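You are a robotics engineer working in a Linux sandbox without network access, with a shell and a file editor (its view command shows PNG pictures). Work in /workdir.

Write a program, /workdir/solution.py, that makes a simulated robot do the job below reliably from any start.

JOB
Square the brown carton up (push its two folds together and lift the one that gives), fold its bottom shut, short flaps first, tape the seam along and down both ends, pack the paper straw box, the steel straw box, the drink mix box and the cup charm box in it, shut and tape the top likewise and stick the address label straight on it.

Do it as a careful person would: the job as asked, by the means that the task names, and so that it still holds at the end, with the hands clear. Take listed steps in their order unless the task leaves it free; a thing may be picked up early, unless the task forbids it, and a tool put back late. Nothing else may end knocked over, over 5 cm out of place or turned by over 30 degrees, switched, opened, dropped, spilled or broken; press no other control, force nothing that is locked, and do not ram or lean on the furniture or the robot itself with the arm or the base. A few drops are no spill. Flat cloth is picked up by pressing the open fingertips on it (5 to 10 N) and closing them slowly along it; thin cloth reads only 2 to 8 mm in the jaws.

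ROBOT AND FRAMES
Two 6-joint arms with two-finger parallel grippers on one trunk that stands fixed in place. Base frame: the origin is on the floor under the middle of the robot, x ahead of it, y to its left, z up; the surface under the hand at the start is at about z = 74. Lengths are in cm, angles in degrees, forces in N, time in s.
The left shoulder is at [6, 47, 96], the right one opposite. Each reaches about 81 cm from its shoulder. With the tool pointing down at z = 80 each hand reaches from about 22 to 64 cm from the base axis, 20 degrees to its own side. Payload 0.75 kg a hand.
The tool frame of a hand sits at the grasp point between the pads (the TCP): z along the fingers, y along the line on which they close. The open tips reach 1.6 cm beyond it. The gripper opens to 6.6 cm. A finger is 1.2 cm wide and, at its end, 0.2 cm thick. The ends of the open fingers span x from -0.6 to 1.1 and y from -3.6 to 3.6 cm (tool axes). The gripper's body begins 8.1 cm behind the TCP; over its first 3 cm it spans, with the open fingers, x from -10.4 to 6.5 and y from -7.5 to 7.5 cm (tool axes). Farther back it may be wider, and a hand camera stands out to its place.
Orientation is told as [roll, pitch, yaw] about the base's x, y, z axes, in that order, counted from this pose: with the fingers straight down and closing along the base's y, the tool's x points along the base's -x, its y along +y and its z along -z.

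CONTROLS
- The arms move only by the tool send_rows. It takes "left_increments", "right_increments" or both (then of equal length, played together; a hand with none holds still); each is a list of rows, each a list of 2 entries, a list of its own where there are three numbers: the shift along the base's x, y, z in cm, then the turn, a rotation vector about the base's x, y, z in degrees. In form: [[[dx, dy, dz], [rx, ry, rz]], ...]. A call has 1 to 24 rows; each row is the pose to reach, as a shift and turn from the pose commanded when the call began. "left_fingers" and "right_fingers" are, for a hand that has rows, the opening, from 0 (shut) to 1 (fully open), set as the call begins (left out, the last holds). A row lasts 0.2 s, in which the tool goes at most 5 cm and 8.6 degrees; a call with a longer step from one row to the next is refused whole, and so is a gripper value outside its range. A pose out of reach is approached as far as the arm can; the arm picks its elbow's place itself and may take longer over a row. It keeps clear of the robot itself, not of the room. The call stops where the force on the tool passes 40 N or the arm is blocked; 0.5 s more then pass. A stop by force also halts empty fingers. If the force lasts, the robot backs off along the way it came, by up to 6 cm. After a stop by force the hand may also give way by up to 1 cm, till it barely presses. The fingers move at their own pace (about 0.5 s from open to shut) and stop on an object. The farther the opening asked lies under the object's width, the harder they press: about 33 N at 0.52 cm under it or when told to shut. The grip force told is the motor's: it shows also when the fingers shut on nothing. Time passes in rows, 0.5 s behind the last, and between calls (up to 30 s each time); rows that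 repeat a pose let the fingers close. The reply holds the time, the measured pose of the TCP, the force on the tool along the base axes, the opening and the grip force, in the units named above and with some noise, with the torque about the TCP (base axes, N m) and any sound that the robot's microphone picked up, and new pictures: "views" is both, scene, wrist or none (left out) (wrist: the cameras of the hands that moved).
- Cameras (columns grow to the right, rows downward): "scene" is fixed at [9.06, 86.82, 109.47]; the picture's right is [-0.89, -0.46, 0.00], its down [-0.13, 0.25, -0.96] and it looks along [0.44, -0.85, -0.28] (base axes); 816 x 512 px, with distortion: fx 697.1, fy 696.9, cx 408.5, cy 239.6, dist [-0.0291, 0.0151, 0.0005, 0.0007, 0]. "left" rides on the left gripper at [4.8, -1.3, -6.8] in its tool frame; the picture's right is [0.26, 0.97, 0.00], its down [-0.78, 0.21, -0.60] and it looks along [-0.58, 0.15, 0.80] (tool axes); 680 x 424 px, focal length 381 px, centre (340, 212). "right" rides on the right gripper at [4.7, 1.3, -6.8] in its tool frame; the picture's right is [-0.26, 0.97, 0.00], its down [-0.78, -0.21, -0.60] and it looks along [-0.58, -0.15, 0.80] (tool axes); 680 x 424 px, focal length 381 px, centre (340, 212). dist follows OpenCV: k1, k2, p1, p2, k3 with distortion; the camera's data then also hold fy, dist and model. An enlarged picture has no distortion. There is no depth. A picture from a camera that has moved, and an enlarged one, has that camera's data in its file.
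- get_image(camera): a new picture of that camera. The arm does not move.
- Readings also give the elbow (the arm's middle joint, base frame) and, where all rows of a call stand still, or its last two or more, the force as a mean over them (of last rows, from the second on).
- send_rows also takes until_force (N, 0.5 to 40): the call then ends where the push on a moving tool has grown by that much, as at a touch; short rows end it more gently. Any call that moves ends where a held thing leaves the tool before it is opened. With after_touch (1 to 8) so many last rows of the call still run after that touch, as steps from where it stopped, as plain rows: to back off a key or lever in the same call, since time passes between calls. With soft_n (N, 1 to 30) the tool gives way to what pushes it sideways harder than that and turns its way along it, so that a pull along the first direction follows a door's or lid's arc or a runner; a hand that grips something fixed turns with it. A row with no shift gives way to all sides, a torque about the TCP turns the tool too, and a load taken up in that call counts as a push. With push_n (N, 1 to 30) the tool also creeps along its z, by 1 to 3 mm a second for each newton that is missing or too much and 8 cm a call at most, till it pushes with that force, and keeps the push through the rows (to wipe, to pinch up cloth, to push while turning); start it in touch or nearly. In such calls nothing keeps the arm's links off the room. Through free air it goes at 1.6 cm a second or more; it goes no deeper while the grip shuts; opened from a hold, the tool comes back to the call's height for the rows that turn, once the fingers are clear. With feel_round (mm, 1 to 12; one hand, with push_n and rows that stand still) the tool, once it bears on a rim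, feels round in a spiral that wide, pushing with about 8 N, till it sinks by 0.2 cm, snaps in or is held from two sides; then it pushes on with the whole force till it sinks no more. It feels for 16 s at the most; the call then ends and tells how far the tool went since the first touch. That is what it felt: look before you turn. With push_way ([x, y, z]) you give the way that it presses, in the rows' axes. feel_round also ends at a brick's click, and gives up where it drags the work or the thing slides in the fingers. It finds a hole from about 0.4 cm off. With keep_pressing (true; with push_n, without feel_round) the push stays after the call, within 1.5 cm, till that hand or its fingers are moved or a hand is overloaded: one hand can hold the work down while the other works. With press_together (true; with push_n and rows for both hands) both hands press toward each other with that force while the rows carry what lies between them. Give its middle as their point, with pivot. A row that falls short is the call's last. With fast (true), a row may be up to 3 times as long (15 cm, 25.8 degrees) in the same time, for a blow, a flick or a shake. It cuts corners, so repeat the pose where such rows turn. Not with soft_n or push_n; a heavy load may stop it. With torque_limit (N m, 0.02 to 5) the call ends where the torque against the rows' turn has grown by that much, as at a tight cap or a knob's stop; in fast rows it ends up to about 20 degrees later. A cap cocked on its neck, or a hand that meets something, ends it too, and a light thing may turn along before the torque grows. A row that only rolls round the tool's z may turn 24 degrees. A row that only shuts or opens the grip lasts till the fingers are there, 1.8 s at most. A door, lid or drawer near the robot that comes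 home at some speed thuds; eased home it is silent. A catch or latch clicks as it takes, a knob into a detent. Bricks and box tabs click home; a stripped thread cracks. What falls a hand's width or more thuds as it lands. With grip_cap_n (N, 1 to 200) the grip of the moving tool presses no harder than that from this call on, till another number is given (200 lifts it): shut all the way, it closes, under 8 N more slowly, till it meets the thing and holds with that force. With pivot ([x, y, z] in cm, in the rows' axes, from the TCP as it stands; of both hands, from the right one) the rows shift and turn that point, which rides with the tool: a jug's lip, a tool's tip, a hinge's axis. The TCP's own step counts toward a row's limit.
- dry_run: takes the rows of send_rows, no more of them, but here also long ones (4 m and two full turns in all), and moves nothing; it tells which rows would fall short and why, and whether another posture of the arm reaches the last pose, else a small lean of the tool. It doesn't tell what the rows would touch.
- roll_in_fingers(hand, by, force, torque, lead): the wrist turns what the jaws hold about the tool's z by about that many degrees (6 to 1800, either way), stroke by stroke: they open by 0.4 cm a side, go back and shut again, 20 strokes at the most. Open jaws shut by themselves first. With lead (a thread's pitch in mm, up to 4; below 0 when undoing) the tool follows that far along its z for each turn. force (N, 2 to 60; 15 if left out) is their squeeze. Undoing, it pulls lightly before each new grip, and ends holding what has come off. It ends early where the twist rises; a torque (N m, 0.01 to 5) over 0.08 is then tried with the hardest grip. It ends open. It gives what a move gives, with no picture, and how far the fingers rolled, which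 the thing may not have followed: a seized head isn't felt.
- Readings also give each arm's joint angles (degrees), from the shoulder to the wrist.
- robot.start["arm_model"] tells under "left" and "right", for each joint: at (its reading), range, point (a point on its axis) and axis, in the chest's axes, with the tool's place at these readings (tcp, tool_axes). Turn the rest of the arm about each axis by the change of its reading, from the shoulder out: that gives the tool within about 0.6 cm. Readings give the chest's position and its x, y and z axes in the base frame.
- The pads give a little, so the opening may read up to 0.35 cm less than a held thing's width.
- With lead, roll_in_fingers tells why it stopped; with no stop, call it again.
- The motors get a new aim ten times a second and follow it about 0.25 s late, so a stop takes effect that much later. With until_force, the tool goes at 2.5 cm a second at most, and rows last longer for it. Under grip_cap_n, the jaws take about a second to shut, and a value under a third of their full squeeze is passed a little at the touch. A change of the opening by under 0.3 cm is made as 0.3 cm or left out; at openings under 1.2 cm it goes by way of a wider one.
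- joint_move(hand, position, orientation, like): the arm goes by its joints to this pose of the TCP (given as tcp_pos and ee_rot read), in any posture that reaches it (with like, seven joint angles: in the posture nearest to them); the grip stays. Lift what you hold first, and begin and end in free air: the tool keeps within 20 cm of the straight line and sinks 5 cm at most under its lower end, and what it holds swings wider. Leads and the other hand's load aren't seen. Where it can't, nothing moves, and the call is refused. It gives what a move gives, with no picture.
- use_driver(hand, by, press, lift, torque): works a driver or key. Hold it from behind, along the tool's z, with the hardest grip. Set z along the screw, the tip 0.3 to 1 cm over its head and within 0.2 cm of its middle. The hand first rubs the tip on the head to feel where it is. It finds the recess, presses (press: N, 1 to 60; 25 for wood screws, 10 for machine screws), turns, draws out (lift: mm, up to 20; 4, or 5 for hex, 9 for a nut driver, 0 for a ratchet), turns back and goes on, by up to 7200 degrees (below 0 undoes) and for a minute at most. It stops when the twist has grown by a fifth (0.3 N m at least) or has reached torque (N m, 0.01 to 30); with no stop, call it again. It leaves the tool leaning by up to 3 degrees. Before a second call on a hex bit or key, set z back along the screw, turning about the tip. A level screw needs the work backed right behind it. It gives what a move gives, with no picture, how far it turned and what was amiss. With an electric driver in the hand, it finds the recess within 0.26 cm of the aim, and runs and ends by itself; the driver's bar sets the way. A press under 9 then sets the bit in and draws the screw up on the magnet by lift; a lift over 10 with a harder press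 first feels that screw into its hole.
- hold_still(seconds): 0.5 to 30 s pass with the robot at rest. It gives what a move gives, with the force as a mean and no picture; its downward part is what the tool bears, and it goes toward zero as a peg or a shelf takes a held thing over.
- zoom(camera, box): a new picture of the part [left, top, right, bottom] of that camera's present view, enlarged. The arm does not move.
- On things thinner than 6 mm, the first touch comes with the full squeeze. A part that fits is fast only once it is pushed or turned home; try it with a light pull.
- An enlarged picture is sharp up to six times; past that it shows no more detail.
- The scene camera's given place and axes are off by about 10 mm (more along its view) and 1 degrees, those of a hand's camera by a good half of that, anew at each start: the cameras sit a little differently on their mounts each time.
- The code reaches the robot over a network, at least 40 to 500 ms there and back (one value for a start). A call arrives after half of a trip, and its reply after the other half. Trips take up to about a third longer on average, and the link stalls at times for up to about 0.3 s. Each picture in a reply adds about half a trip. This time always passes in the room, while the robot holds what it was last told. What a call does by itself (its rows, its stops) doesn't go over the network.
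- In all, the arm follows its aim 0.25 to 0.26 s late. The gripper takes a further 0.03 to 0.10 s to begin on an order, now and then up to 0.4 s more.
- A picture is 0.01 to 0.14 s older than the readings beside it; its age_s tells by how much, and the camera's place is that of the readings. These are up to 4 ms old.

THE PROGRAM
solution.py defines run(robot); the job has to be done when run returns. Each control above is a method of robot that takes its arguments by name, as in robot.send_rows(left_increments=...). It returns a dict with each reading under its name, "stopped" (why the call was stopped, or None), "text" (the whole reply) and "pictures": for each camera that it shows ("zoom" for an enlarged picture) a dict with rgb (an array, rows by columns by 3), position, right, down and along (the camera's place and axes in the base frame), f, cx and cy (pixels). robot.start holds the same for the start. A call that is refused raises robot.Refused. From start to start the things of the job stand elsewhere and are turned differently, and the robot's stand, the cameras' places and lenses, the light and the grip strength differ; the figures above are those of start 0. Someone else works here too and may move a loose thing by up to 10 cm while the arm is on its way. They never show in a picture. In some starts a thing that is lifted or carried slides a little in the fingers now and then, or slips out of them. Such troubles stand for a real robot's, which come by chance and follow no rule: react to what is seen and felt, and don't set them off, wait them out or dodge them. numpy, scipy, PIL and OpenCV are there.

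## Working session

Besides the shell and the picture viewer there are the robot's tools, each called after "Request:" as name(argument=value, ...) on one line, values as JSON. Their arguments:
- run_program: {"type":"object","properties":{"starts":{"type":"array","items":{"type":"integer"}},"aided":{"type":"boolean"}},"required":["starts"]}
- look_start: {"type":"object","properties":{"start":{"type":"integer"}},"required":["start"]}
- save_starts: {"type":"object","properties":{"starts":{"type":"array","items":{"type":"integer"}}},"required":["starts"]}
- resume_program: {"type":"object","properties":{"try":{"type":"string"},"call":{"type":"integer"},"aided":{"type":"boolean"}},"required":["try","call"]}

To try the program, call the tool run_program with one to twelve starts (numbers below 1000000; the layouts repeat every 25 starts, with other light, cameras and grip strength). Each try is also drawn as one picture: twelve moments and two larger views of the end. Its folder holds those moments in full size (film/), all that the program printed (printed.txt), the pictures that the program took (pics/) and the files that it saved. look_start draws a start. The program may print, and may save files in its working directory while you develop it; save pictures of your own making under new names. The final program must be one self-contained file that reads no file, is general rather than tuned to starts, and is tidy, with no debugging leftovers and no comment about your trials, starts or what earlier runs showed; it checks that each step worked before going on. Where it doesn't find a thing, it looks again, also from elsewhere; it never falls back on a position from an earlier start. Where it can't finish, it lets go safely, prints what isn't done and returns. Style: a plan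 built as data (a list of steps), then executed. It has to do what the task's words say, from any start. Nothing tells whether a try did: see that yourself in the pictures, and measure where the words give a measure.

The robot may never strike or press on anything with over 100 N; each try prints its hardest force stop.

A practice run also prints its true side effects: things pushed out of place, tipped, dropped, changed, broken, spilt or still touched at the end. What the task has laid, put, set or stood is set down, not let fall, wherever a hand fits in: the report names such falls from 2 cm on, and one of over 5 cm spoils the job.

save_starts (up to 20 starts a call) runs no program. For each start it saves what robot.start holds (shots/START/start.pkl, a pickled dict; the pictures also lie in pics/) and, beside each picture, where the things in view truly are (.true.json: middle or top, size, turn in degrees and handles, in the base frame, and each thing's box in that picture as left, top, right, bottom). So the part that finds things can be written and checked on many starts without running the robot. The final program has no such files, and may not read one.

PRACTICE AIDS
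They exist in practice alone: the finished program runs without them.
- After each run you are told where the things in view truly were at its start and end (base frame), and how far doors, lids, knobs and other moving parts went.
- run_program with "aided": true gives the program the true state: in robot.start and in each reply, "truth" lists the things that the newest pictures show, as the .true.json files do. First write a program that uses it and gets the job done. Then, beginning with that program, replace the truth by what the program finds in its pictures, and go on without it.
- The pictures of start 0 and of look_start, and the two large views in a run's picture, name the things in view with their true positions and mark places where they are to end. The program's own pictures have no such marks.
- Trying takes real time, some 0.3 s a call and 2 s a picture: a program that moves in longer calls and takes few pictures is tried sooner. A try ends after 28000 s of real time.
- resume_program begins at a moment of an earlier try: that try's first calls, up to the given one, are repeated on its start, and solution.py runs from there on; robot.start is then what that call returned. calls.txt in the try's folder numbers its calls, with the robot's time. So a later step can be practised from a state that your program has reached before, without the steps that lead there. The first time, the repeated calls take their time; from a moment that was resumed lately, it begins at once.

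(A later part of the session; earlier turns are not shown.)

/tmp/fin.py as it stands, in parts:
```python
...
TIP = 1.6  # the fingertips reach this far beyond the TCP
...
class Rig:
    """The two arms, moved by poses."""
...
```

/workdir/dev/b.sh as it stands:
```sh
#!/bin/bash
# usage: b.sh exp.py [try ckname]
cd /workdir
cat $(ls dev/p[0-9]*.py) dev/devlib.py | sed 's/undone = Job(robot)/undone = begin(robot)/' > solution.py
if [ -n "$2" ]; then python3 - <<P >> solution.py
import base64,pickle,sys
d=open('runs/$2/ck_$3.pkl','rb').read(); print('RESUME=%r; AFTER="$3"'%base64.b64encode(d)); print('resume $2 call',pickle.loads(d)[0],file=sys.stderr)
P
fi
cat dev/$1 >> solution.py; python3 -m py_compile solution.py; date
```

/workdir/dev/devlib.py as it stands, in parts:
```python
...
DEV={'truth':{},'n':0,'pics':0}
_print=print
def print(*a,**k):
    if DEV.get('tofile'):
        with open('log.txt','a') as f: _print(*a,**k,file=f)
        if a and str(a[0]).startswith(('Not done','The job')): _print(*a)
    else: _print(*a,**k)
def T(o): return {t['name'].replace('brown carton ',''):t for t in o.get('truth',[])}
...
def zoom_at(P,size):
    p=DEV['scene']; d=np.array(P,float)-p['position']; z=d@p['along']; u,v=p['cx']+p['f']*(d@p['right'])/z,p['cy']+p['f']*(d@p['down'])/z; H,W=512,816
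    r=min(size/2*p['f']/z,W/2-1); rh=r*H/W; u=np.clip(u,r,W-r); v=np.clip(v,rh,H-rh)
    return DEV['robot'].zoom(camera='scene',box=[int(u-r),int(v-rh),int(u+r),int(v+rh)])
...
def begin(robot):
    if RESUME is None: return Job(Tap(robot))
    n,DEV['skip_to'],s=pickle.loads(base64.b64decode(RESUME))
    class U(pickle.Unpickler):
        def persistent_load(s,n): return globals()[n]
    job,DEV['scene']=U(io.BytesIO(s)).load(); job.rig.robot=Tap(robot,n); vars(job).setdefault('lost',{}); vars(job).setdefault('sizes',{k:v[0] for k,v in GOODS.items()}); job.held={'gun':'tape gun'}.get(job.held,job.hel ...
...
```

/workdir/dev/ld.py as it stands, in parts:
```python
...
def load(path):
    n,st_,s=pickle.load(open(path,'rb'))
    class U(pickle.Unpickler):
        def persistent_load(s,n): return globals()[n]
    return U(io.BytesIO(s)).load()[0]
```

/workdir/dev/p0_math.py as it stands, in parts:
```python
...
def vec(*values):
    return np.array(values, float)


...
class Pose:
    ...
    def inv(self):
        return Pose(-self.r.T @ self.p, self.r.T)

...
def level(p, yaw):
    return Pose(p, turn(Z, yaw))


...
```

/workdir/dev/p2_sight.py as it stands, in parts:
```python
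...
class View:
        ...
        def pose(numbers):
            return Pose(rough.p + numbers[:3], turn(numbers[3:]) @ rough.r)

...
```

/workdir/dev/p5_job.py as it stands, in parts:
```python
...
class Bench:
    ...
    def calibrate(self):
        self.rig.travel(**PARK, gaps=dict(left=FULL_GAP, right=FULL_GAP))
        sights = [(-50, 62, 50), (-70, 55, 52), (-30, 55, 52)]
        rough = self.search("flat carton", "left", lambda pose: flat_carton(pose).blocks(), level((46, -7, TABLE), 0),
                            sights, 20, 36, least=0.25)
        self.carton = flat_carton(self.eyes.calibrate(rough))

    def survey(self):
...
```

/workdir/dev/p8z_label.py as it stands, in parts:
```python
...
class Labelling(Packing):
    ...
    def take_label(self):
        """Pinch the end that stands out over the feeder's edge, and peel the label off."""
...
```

```bash
cd /workdir; ls runs | tail -30; ls runs/112_*1016*/ runs/112_*1016*/film; cat runs/112_*1016*/printed.txt; ls -la runs/112_*1016*/; cat dev/p6_fold.py
```

```text
109_start220
109_start221
109_start222
109_start223
109_start224
110_start224
111_start300
111_start301
111_start303
111_start305
111_start306
111_start308
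111_start310
111_start312
111_start313
111_start316
111_start319
111_start324
112_start1002
112_start1004
112_start1007
112_start1009
112_start1011
112_start1012
112_start1014
112_start1016
112_start1017
112_start1020
112_start1022
112_start1023
runs/112_start1016/:
calls.txt
film
film.png
pics
printed.txt
solution.py

runs/112_start1016/film:
00_0s.png
01_56s.png
02_105s.png
03_179s.png
04_292s.png
05_449s.png
06_696s.png
07_864s.png
08_1066s.png
09_1318s.png
10_1625s.png
11_1910s.png
find the things
square the carton up
  the carton has not stayed open
stand it bottom up
fold the bottom shut
tape the bottom
have the gun back in its place after the bottom
turn it over
spread its top flaps
pack the paper straw box
pack the steel straw box
pack the drink mix box
pack the cup charm box
fold the top shut
tape the top
have the gun back in its place after the top
stick the label on
press the label down
The job is done.
total 1500
drwxr-xr-x   4 agent agent    4096 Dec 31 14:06 .
drwxr-xr-x 169 agent agent    4096 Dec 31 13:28 ..
-rw-r--r--   1 agent agent   17835 Jan  1  1970 calls.txt
drwxr-xr-x   2 agent agent    4096 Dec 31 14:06 film
-rw-r--r--   1 agent agent 1381734 Jan  1  1970 film.png
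drwxr-xr-x   2 agent agent   12288 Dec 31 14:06 pics
-rw-r--r--   1 agent agent     437 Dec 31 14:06 printed.txt
-rw-r--r--   1 agent agent  101293 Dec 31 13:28 solution.py


# ---------------------------------------------------------------- squaring and folding the carton

RIGHT_FOLD = -LENGTH / 2 - WIDTH


class Folding(Bench):
    """The steps that give the carton its shape."""

    def work_place(self, y, z, axes):
        """Where the standing carton is worked on: in reach of both arms, short of the label's feeder."""
        x = np.clip(self.label.p[0] - 15, 36.5, 39) if y < -10 else np.clip(self.label.p[0] - 13, 38.5, 39.5)
        return Pose((x, y, TABLE + z), axes)

    def align(self):
        """Slide the flat carton, caged by its bottom flaps, square to the robot and away from the feeder."""
        def cage(at, room, height, force=0):
            left = at_tip(vec(-8.3, LENGTH / 2 - BOARD + 0.7 + room, height), lean(-Y, 4))
            corner = vec(-8.3, RIGHT_FOLD + BOARD - 0.7 - room, height + 0.15)
            right = at_tip(corner, lean(X, np.interp((at @ corner)[0], [26, 32], [-3, 16]), -Y))  # between the trunk and the feeder
            down = -1.0 * Z * (height == 0)
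            return dict(left=Push(at @ left, down - force * at.r[:, 1]), right=Push(at @ right, force * at.r[:, 1]))

        rig = self.rig
        goal = level((np.clip(self.label.p[0] - 14, 39, 44), min(self.label.p[1] + 37.5, self.goods_edge - 19.5), TABLE), 0)
        for _ in range(3):
            if self.carton.opening > 18 or np.all(goal.gap(self.carton.footing()) < vec(2, 5)):
                return
            self.approach(lambda: cage(self.carton.footing(), 1.5, 13), dict(left=5.3, right=0))
            footing = self.carton.footing()
            rig.move(**cage(footing, 1.5, 2), rest=1)
            rig.settle(*HANDS)
            rig.move(**cage(footing, 1.5, 0), step=1.5)
            rig.move(**cage(footing, 0, 0, 8), step=1)
            rig.move(**cage(goal, 0, 0, 8), step=1, spin=2.5, rest=2)
            rig.move(**cage(goal, 1.2, 1), step=1.5)
            rig.move(**cage(goal, 1.5, 13))
            self.set_carton(self.carton.moved(goal @ footing.inv() @ self.carton.pose))
            self.find_carton()
        raise Trouble("the flat carton does not slide into place")

    def open_carton(self):
        """Push the two folds together and lift the right one, which gives once the fingers lie flush on the folds."""
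        def left(force, tilt, room=0.0, lift=0.0):
            tips = at_tip(vec(0, LENGTH / 2 + 1.1 + room, lift), lean(-Y, tilt, -Y))
            return Push(at @ tips, at.r @ vec(0, -force, -3 * (lift == 0)))

        def right(force, tilt, angle=0.0, room=0.0, lift=0.0):
            fold = vec(0, -LENGTH / 2, lift + 1.1 * sind(tilt)) + turn(X, -angle) @ vec(0, -WIDTH - 0.2 - room, 0)
            return Push(at @ at_tip(fold, lean(Y, tilt)), at.r @ vec(0, force, -3 * (angle == lift == 0)))

        def standoffs():
            nonlocal at
            at = self.carton.footing()
            return dict(left=left(0, 10, 2, 12), right=right(0, 24, 0, 2, 12))

        def span():
            return np.linalg.norm(rig.left.pose @ (TIP * Z) - rig.right.pose @ (TIP * Z))

        rig, at = self.rig, None
        if self.carton.opening > 18:
            return
        self.approach(standoffs, dict(left=5.3, right=5.3))
        before = at
        for force, tilt, other in [(29, 12, 30), (32, 17, 34), (32, 10, 27), (33, 20, 33)]:
            rig.move(left=left(0, tilt, 1.7, 0.7), right=right(0, other, 0, 1.7, 0.7), rest=1)
            rig.settle(*HANDS)
            rig.move(left=[left(0, tilt, 1.2), left(0, tilt, -1), left(12, tilt, -0.6)],
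                     right=[right(0, other, 0, 1.2), right(0, other, 0, -1), right(12, other, 0, -0.6)], step=0.8, rest=1)
            flat = span()
            if flat < LENGTH + WIDTH + 0.1:
                raise Trouble("a fingertip has slid over a fold")
            rig.move(right=right(14, other, 9), step=0.5)
            rig.move(left=[left(force, tilt + change) for change in (0, 3, -3, 0)], step=0.5, spin=1.2,
                     right=[right(force, other + change, angle) for change, angle in ((0, 10), (3, 11), (-3, 12), (0, 14))])
            rig.move(left=left(14, tilt), right=[right(22, other - 3, 22), right(14, 22, 38)], step=0.8, rest=1)
            print('span',force,flat,span())  # DEV
            if span() < flat - 0.9:
                break
            rig.move(left=[left(10, tilt), left(0, tilt, 1, 0.2)], right=[right(10, other, 2), right(0, other, 0, 1, 0.2)], step=1)
        else:
            raise Trouble("the carton has not opened")
        at = level((48.5, min(at.p[1], max(self.label.p[1] + 35, 6)), TABLE), 0)
        rig.move(left=left(11, 30, 0, 0.1), right=right(11, 22, 55, 0, -1), step=1.5, spin=4)
        rig.move(right=[right(11, 22, angle, 0, -1.5) for angle in (65, 74)], step=1.5, rest=8)
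        rig.move(left=left(0, 22, 0.3, 5), right=right(0, 22, 38, 2), step=1.5)
        rig.move(left=left(0, 20, 3.5, 17), right=right(0, 22, 38, 2.5, 10))
        self.set_carton(self.carton.moved(at @ before.inv() @ self.carton.pose).opened(30))
        self.find_carton()
        if self.carton.opening < 18:
            raise Trouble("the carton has not stayed open")

    def square_carton(self):
        """With the front flap pinned down, push the walls past square so that they spring back to it."""
        def pin(x, z):
            return at_tip(vec(x, -2.2, z), lean(turn(Z, -9) @ X, 49))

        def push(angle, room=0.0):
            tilt = np.interp(angle, [30, 80, 130], [24, 35, 45])
            fold = vec(-1.2, -LENGTH / 2 - room, BOARD) + turn(X, -angle) @ vec(0, -WIDTH - 0.2, 0)
            slope = min(tilt - FLANK, 90 - angle)
            return at_tip(fold + np.interp(angle, [30, 80], [3.4, 2.8]) * vec(0, sind(slope), -cosd(slope)), lean(Y, tilt))

        rig = self.rig
        if self.carton.opening > 78:
            return
        self.approach(lambda: dict(left=self.carton.footing() @ pin(-13, 16),
                                   right=self.carton.footing() @ push(self.carton.opening, 1.8) + 14 * Z), dict(left=0.8, right=4))
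        at, first = self.carton.footing(), int(self.carton.opening)
        rig.move(left=at @ pin(-12.8, 2.2), right=at @ push(first, 1.8), rest=1)
        rig.settle("left")
        rig.move(left=[at @ pin(-10.2, 1.6), Push(at @ pin(-10.2, 0.8), -14 * Z)], step=1.5, rest=1)
        rig.move(right=[Push(at @ push(angle), at.r @ vec(0, sind(angle), cosd(angle)) * angle / 18)
                        for angle in np.linspace(first, 137, 22)], step=1.5, rest=15)
        rig.move(right=[at @ push(angle) for angle in range(132, 68, -4)], step=1.2)
        rig.move(left=[at @ pin(-10.2, 1.6), at @ pin(-13, 2.5), at @ pin(-13.5, 17)], right=at @ push(70, 3) + 9 * Z, step=2.5)
        self.set_carton(self.carton.opened(85))
        self.find_carton()
        if self.carton.opening < 78:
            raise Trouble("the carton is not square")

    def stand_carton(self):
        """Take the lying carton by its upper bottom flap and stand it on its top flaps."""
        def pinch(back=0, lift=0, dip=0.25):
            flap, side = self.carton.flap("back", "bottom"), self.carton.pose.r[:, 0]
            axes = aim(-flap.r[:, 2] - 0.8 * side - dip * Z, -flap.r[:, 2] - dip * Z)
            return Pose(flap @ vec(0, 0, 6) + side - back * axes[:, 2] + lift * Z, axes)

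        rig = self.rig
        if self.carton.pose.r[2, 2] < -0.9:
            return
        self.approach(lambda: dict(left=pinch(5, 10)), dict(left=4.5))
        rig.travel(right=PARK["right"])
        rig.move(left=pinch(4.2), rest=1)
        rig.settle("left")
        rig.move(left=[pinch(), pinch(dip=0)], step=2, rest=1)
        rig.grip(left=0)
        if rig.left.gap < 0.1:
            raise Trouble("the flap is not between the fingers")
        hold = self.carton.pose.inv() @ pinch(dip=0)
        goal = self.work_place(-5, HEIGHT / 2 + FLAP, np.column_stack([Y, X, -Z]))
        rig.move(left=sweep("left", rig.left.joints, hold, self.carton.pose + 11 * Z, goal + 6 * Z), step=2, spin=7.5)
        rig.move(left=[(goal + 2 * Z) @ hold, (goal - 0.4 * Z) @ hold], step=1, rest=1)
        rig.grip(left=4)
        rig.move(left=rig.left.goal @ Pose(-7 * Z))
        self.set_carton(self.carton.moved(goal))
        self.find_carton()

    def fold_short_flaps(self, end):
        """Push both at once, so that the carton stays, and far past level, since they spring back.

        Each push begins a little toward its fold, which keeps the carton square while the flaps enter.
        """
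        def push(wall, angle):
            tilt, aside = np.interp(angle, [0, 90, 130], [38, 32, 22]), np.interp(angle, [40, 100], [1.5, 0])
            point, away = self.carton.flap(wall, end, angle) @ vec(0, -0.3, 5), self.carton.upright().r[:, 0]
            point += away * (1.3 + (self.carton.pose.p - point) @ away) - aside * self.carton.wall(wall).r[:, 0]
            return at_tip(point, lean(self.carton.wall(wall).r[:, 1], tilt, -away))

        def both(angles, lift=0):
            return {hand: [push(wall, angle) + lift * Z for angle in angles] for hand, wall in zip(HANDS, walls)}

        rig, flaps = self.rig, [(wall, end) for wall in SHORT]
        walls = self.carton.sides()[:2]
        if min(self.carton.flaps[flap] for flap in flaps) > 68:
            return
        first = min(self.carton.flaps[flap] for flap in flaps) - 25
        self.approach(lambda: both([min(first, 0)], 10), dict(left=0, right=0))
        rig.move(**both([first]), rest=1)
        rig.settle(*HANDS)
        last = 150 if end == "bottom" else 145  # the goods lie under the top flaps
        rig.move(**both(np.linspace(first, last, 18)), step=1.5, rest=15)
        rig.move(**both(range(last, 54, -10)), step=2)
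        rig.move(**both([50], 8))
        self.set_carton(self.carton.bent(dict.fromkeys(flaps, 78)))
        self.find_carton(flaps)
        if min(self.carton.flaps[flap] for flap in flaps) < 65:
            raise Trouble("a short flap has sprung back")

    def fold_long_flaps(self, end):
        """One hand holds the short flaps under while the other turns a long flap over them; then the second one."""
        def pinch(hand, angle, back=0):
            flap, side = self.carton.flap(walls[hand], end, angle), SIDE[hand] * self.carton.upright().r[:, 1]
            axes = aim(-side - 0.25 * flap.r[:, 2], -flap.r[:, 2])
            return Pose(flap @ vec(0, 0, 4.6) + 9.8 * side - back * axes[:, 2], axes)

        def wedge(depth):
            top = self.carton.upright()
            return at_tip(top @ vec(2.6 * order - 0.3, 0, HEIGHT / 2 - BOARD / 2 - depth), aim(-Z, -top.r[:, 0]))

        def take(hand):
            rig.move(**{hand: pinch(hand, first[hand], 4)}, rest=1)
            rig.settle(hand)
            rig.move(**{hand: pinch(hand, first[hand])}, step=2, rest=1)
            rig.grip(**{hand: 0})
            return rig.arms[hand].gap > 0.1

        def roll(hand, low, high):
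            return [pinch(hand, angle) for angle in np.linspace(low, high, 10)]

        rig, order = self.rig, 1 if end == "bottom" else -1  # at the top, the right hand would meet the feeder on the far side
        walls = dict(zip(HANDS, self.carton.sides()[2:][::order]))
        first = {hand: self.carton.flaps[wall, end] for hand, wall in walls.items()}
        if min(first.values()) > 14:
            return
        self.approach(lambda: dict(left=[pinch("left", first["left"], 9) + 5 * Z] + roll("left", first["left"], 80),
                                   right=wedge(-10) - 5 * Y), dict(left=3.5))
        if not take("left"):
            raise Trouble("a long flap is not between the fingers")
        rig.move(right=wedge(-6), rest=1)
        rig.settle("right")
        rig.move(right=wedge(1.5), step=1.5, rest=1)
        rig.move(left=roll("left", first["left"], 50), rest=1)
        rig.move(right=[wedge(-5), wedge(-10) - 5 * Y], step=2)
        rig.move(left=roll("left", 50, 75))
        rig.travel(right=[pinch("right", first["right"], 8) + 4 * Z] + roll("right", first["right"], 80), gaps=dict(right=3.5))
        holding = HANDS if take("right") else ["left"]
        if "right" in holding:
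            rig.move(right=roll("right", first["right"], 75), rest=12)
        rig.move(**{hand: roll(hand, 70, 45) for hand in holding})
        rig.grip(left=3, right=3)
        rig.move(**{hand: arm.goal @ Pose(-6 * Z) for hand, arm in rig.arms.items()}, step=2)
        flaps = [(wall, end) for wall in LONG]
        self.set_carton(self.carton.bent({**dict.fromkeys(flaps, 42), **{(wall, end): 85 for wall in SHORT}}))
        self.find_carton(flaps)
        if min(self.carton.flaps[flap] for flap in flaps) < 14:
            raise Trouble("a long flap is not over the short ones")

    def over_ends(self):
        """Standoffs from which both cameras see the standing carton."""
        return {hand: self.carton.upright() @ at_tip(vec(0, 13 * side, 17), lean(-side * Y, 8)) for hand, side in SIDE.items()}

    def crease_long_flaps(self, end):
        """Press both long flaps flat, if they still gape wider than one open hand can hold."""
        def press(angles, lift=0, force=0):
            at = self.carton.upright()
            return {hand: [Push(at_tip(self.carton.flap(wall, end, angle) @ vec(0, -0.4, 4.6) + 3 * SIDE[hand] * at.r[:, 1] + lift * Z,
                                       at.r @ lean(-SIDE[hand] * Y, 42)), -force * Z) for angle in angles]
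                    for hand, wall in zip(HANDS, self.carton.sides()[2:])}

        rig, flaps = self.rig, [(wall, end) for wall in LONG]
        for attempt in range(3):
            first = min(self.carton.flaps[flap] for flap in flaps)
            if first > (38, 33, 33)[attempt]:
                return
            if attempt == 2:
                raise Trouble("the long flaps spring back too far")
            self.approach(self.over_ends, dict(left=0, right=0))
            rig.move(**press([first - 20], 5))
            rig.move(**press(np.linspace(first - 20, 90, 8)), step=1.5)
            rig.move(**press([92], force=12), rest=15)
            rig.move(**press(range(90, 19, -10)), step=2)
            rig.move(**press([20], 6))
            self.set_carton(self.carton.bent(dict.fromkeys(flaps, 42)))
            self.find_carton(flaps)
```

```bash
cd /workdir; tail -60 runs/112_start1016/calls.txt | head -5; grep -n "" runs/112_start1016/calls.txt | sed -n '1,5p'
```

```text
741 1731.2 s get_image
742 1733.4 s send_rows
743 1734.8 s send_rows
744 1736.5 s send_rows
745 1738.4 s send_rows
1:1 3.2 s send_rows
2:2 7.9 s send_rows
3:3 8.3 s get_image
4:4 14.4 s send_rows
5:5 17.2 s send_rows
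```

```bash
cd /workdir; python3 - <<'E'
import json,glob
for s in (9,16):
    for f in glob.glob(f'shots/{s}/pics/*scene*.true.json'):
        d=json.load(open(f))
        for t in (d if isinstance(d,list) else d.get('things',d)):
            if any(k in t['name'] for k in('label','feeder','tray','gun')): print(s,{k:v for k,v in t.items() if k!='box'})
E
grep -n -E "label|feeder" runs/111_start316/log.txt | cut -c1-250 | tail -20
```

```text
9 {'name': 'address label', 'centre': [51.0, -36.4, 81.5], 'size': [7.6, 11.4, 0.0], 'yaw': -93.0, 'tilt': 0, 'foot_top_z': [81.4, 81.6]}
9 {'name': 'white goods tray', 'centre': [45.2, 29.2, 74.6], 'size': [22.0, 22.0, 1.2], 'yaw': -97.0, 'tilt': 0, 'foot_top_z': [74.0, 75.2]}
16 {'name': 'address label', 'centre': [52.2, -26.4, 81.5], 'size': [7.6, 11.4, 0.0], 'yaw': -86.0, 'tilt': 0, 'foot_top_z': [81.4, 81.6]}
16 {'name': 'white goods tray', 'centre': [46.8, 38.1, 74.6], 'size': [22.0, 22.0, 1.2], 'yaw': -95.0, 'tilt': 0, 'foot_top_z': [74.0, 75.2]}
6:label #46 sup=0.90 p=[ 52.6 -26.2  81.5] yaw=3.9  err=[0.4 0.2 0. ] -0.1
129:Not done: tape the bottom; have the gun back in its place after the bottom; turn it over; spread its top flaps; pack the paper straw box; pack the steel straw box; pack the drink mix box; pack the cup charm box; fold the top shut; tape the top; h
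```

```bash
cd /workdir; ls shots/16/pics; python3 - <<'E'
import json,glob
for f in glob.glob('shots/16/pics/*.true.json'):
    d=json.load(open(f)); print(f,[t['name'] for t in (d if isinstance(d,list) else d.get('things',d))])
E
grep -h -E "label (off|pressed)|^held" runs/111_*/log.txt | cut -c1-230
```

```text
000_left.json
000_left.png
000_left.true.json
000_right.json
000_right.png
000_right.true.json
000_scene.json
000_scene.png
000_scene.true.json
shots/16/pics/000_scene.true.json ['brown carton', 'paper straw box', 'brown carton inside', 'steel straw box', 'drink mix box', 'cup charm box', 'address label', 'white goods tray', 'brown carton back bottom flap', 'brown carton front bottom flap', 'brown carton left bottom flap', 'brown carton left wall', 'brown carton back wall', 'brown carton left top flap', 'brown carton front top flap', 'brown carton back top flap']
shots/16/pics/000_right.true.json ['brown carton', 'paper straw box', 'brown carton inside', 'steel straw box', 'drink mix box', 'cup charm box', 'address label', 'white goods tray', 'brown carton back bottom flap', 'brown carton front bottom flap', 'brown carton left bottom flap', 'brown carton left wall', 'brown carton back wall', 'brown carton left top flap', 'brown carton front top flap', 'brown carton back top flap']
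shots/16/pics/000_left.true.json ['brown carton', 'paper straw box', 'brown carton inside', 'steel straw box', 'drink mix box', 'cup charm box', 'address label', 'white goods tray', 'brown carton back bottom flap', 'brown carton front bottom flap', 'brown carton left bottom flap', 'brown carton left wall', 'brown carton back wall', 'brown carton left top flap', 'brown carton front top flap', 'brown carton back top flap']
held #687 sup=0.84 numbers=[-0.3 -0.4  0.4 11.7]
  label off #704 g=1.19 tip=[ 29.8 -46.  106.5]  {'centre': [36.2, -4.5, 84.0], 'size': [7.6, 11.4, 0.0], 'yaw': 0.0, 'tilt': 0, 'foot_top_z': [84.0, 84.1]}
  label pressed #725 g=1.19 tip=[ 29.9 -46.  106.7]  {'centre': [36.3, -4.7, 84.0], 'size': [7.6, 11.4, 0.0], 'yaw': 0.0, 'tilt': 0, 'foot_top_z': [84.0, 84.0]}
held #718 sup=0.98 numbers=[-0.4 -0.2  0.  13.3]
  label off #735 g=1.2 tip=[ 29.9 -45.9 106.2]  {'centre': [36.5, -4.5, 84.0], 'size': [7.6, 11.4, 0.0], 'yaw': 0.0, 'tilt': 0, 'foot_top_z': [84.0, 84.1]}
  label pressed #756 g=1.2 tip=[ 29.9 -46.  106.6]  {'centre': [36.5, -4.5, 84.0], 'size': [7.6, 11.4, 0.0], 'yaw': 0.0, 'tilt': 0, 'foot_top_z': [84.0, 84.0]}
held #747 sup=0.93 numbers=[ 0.4 -0.2 -0.3 10.8]
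  label off #766 g=1.2 tip=[ 29.9 -45.9 106.2]  {'centre': [36.3, -11.7, 84.0], 'size': [7.6, 11.4, 0.0], 'yaw': -3.0, 'tilt': 0, 'foot_top_z': [84.0, 84.1]}
  label pressed #787 g=1.2 tip=[ 29.9 -46.  106.6]  {'centre': [36.4, -12.2, 84.0], 'size': [7.6, 11.4, 0.0], 'yaw': -2.0, 'tilt': 0, 'foot_top_z': [84.0, 84.0]}
held #715 sup=0.97 numbers=[-0.2  0.2 -0.1 12. ]
  label off #731 g=1.2 tip=[ 29.8 -46.  106.3]  {'centre': [36.2, 0.1, 84.0], 'size': [7.6, 11.4, 0.0], 'yaw': -1.0, 'tilt': 0, 'foot_top_z': [84.0, 84.1]}
  label pressed #752 g=1.2 tip=[ 29.9 -46.  106.6]  {'centre': [36.3, -0.3, 84.0], 'size': [7.6, 11.4, 0.0], 'yaw': 0.0, 'tilt': 0, 'foot_top_z': [84.0, 84.0]}
held #710 sup=0.98 numbers=[-0.6 -0.3  0.1 12.3]
  label off #728 g=1.23 tip=[ 29.8 -45.9 106.2]  {'centre': [36.1, 0.5, 84.1], 'size': [7.6, 11.4, 0.0], 'yaw': -1.0, 'tilt': 0, 'foot_top_z': [84.0, 84.2]}
  label pressed #749 g=1.23 tip=[ 29.9 -46.  106.6]  {'centre': [36.2, 0.2, 84.0], 'size': [7.6, 11.4, 0.0], 'yaw': -1.0, 'tilt': 0, 'foot_top_z': [84.0, 84.0]}
held #690 sup=0.98 numbers=[-0.1 -0.2  0.  12.6]
  label off #707 g=1.22 tip=[ 29.8 -45.9 106.2]  {'centre': [36.8, -9.8, 84.1], 'size': [7.6, 11.4, 0.0], 'yaw': 0.0, 'tilt': 0, 'foot_top_z': [84.0, 84.2]}
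  label pressed #728 g=1.22 tip=[ 29.9 -46.  106.6]  {'centre': [36.8, -10.0, 84.0], 'size': [7.6, 11.4, 0.0], 'yaw': 0.0, 'tilt': 0, 'foot_top_z': [84.0, 84.0]}
held #697 sup=0.98 numbers=[-0.   0.1 -0.2 10.2]
  label off #715 g=1.22 tip=[ 29.7 -46.  106.4]  {'centre': [35.5, -10.1, 84.0], 'size': [7.6, 11.4, 0.0], 'yaw': -3.0, 'tilt': 0, 'foot_top_z': [84.0, 84.0]}
  label pressed #736 g=1.22 tip=[ 29.9 -46.  106.6]  {'centre': [35.6, -10.4, 84.0], 'size': [7.6, 11.4, 0.0], 'yaw': -3.0, 'tilt': 0, 'foot_top_z': [84.0, 84.0]}
held #713 sup=0.93 numbers=[-0.3  0.1 -0.1 12.1]
  label off #731 g=1.22 tip=[ 29.9 -45.9 106.2]  {'centre': [37.3, -11.9, 84.0], 'size': [7.6, 11.4, 0.0], 'yaw': 2.0, 'tilt': 0, 'foot_top_z': [84.0, 84.0]}
  label pressed #752 g=1.22 tip=[ 29.9 -46.  106.6]  {'centre': [37.3, -11.9, 84.0], 'size': [7.6, 11.4, 0.0], 'yaw': 2.0, 'tilt': 0, 'foot_top_z': [84.0, 84.0]}
held #751 sup=0.80 numbers=[-0.6  0.2 -0.1 14. ]
  label off #769 g=1.2 tip=[ 29.9 -46.  106.2]  {'centre': [33.9, -11.4, 84.1], 'size': [7.6, 11.4, 0.0], 'yaw': 0.0, 'tilt': 0, 'foot_top_z': [84.0, 84.2]}
  label pressed #790 g=1.2 tip=[ 30.  -46.  106.6]  {'centre': [33.9, -11.5, 84.0], 'size': [7.6, 11.4, 0.0], 'yaw': 0.0, 'tilt': 0, 'foot_top_z': [84.0, 84.0]}
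held #714 sup=0.89 numbers=[-0.3  0.1 -0.5 11.8]
  label off #731 g=1.2 tip=[ 29.9 -45.9 106.2]  {'centre': [34.0, -11.9, 84.1], 'size': [7.6, 11.4, 0.0], 'yaw': 3.0, 'tilt': 0, 'foot_top_z': [84.0, 84.2]}
  label pressed #752 g=1.2 tip=[ 29.9 -46.  106.6]  {'centre': [34.0, -12.0, 84.0], 'size': [7.6, 11.4, 0.0], 'yaw': 3.0, 'tilt': 0, 'foot_top_z': [84.0, 84.0]}
held #720 sup=0.86 numbers=[-0.4 -0.1 -0.9 12.5]
  label off #736 g=1.19 tip=[ 29.8 -45.9 106.2]  {'centre': [33.5, -9.8, 84.1], 'size': [7.6, 11.4, 0.0], 'yaw': -2.0, 'tilt': 0, 'foot_top_z': [84.0, 84.2]}
  label pressed #757 g=1.19 tip=[ 29.9 -46.  106.6]  {'centre': [33.5, -9.9, 84.0], 'size': [7.6, 11.4, 0.0], 'yaw': -2.0, 'tilt': 0, 'foot_top_z': [84.0, 84.1]}
```

```bash
cd /workdir; cat > dev/q1.py <<'E'
DEV['quiet']=0.5; DEV['tofile']=1
def fsee(j,tag):
    o=zoom_at(j.label.p+vec(0,0,-1),34); t=T(o); a=j.rig.right
    cv2.imwrite(f"f{DEV['n']:04d}_{tag}.jpg",o['pictures']['zoom']['rgb'][:,:,::-1])
    F=DEV['lastmove'].get('right_contact_force') if 'lastmove' in DEV else None
    _print(' ',tag,f"tip={(j.label.inv()@(a.pose@(TIP*Z))).round(1)} g={a.gap}",*[f"| {k[:8]} {v['centre']} {v['yaw']} t{v['tilt']}" for k,v in t.items() if 'label' in k or 'feeder' in k], j.rig.heard[-20:]); j.rig.heard=''
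def run(robot):
    j=begin(robot)
    j.calibrate(); j.survey()
    j.slide_carton=lambda *a,**k: None
    j.label_place=lambda: level((36,-5,84),90)
    fsee(j,'before')
    old=Rig.play
    def play(s,paths,gaps=None,**k):
        if j.held!='label': return old(s,paths,gaps,**k)
        fsee(j,'pinched')
        n=max(map(len,paths.values()))
        for a in range(0,n,4):
            r=old(s,{h:p[a:a+4] for h,p in paths.items()},gaps,**k); fsee(j,f'row{a+4}')
    Rig.play=play
    j.take_label()
E
dev/b.sh q1.py
```

```text
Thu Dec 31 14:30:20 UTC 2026
```

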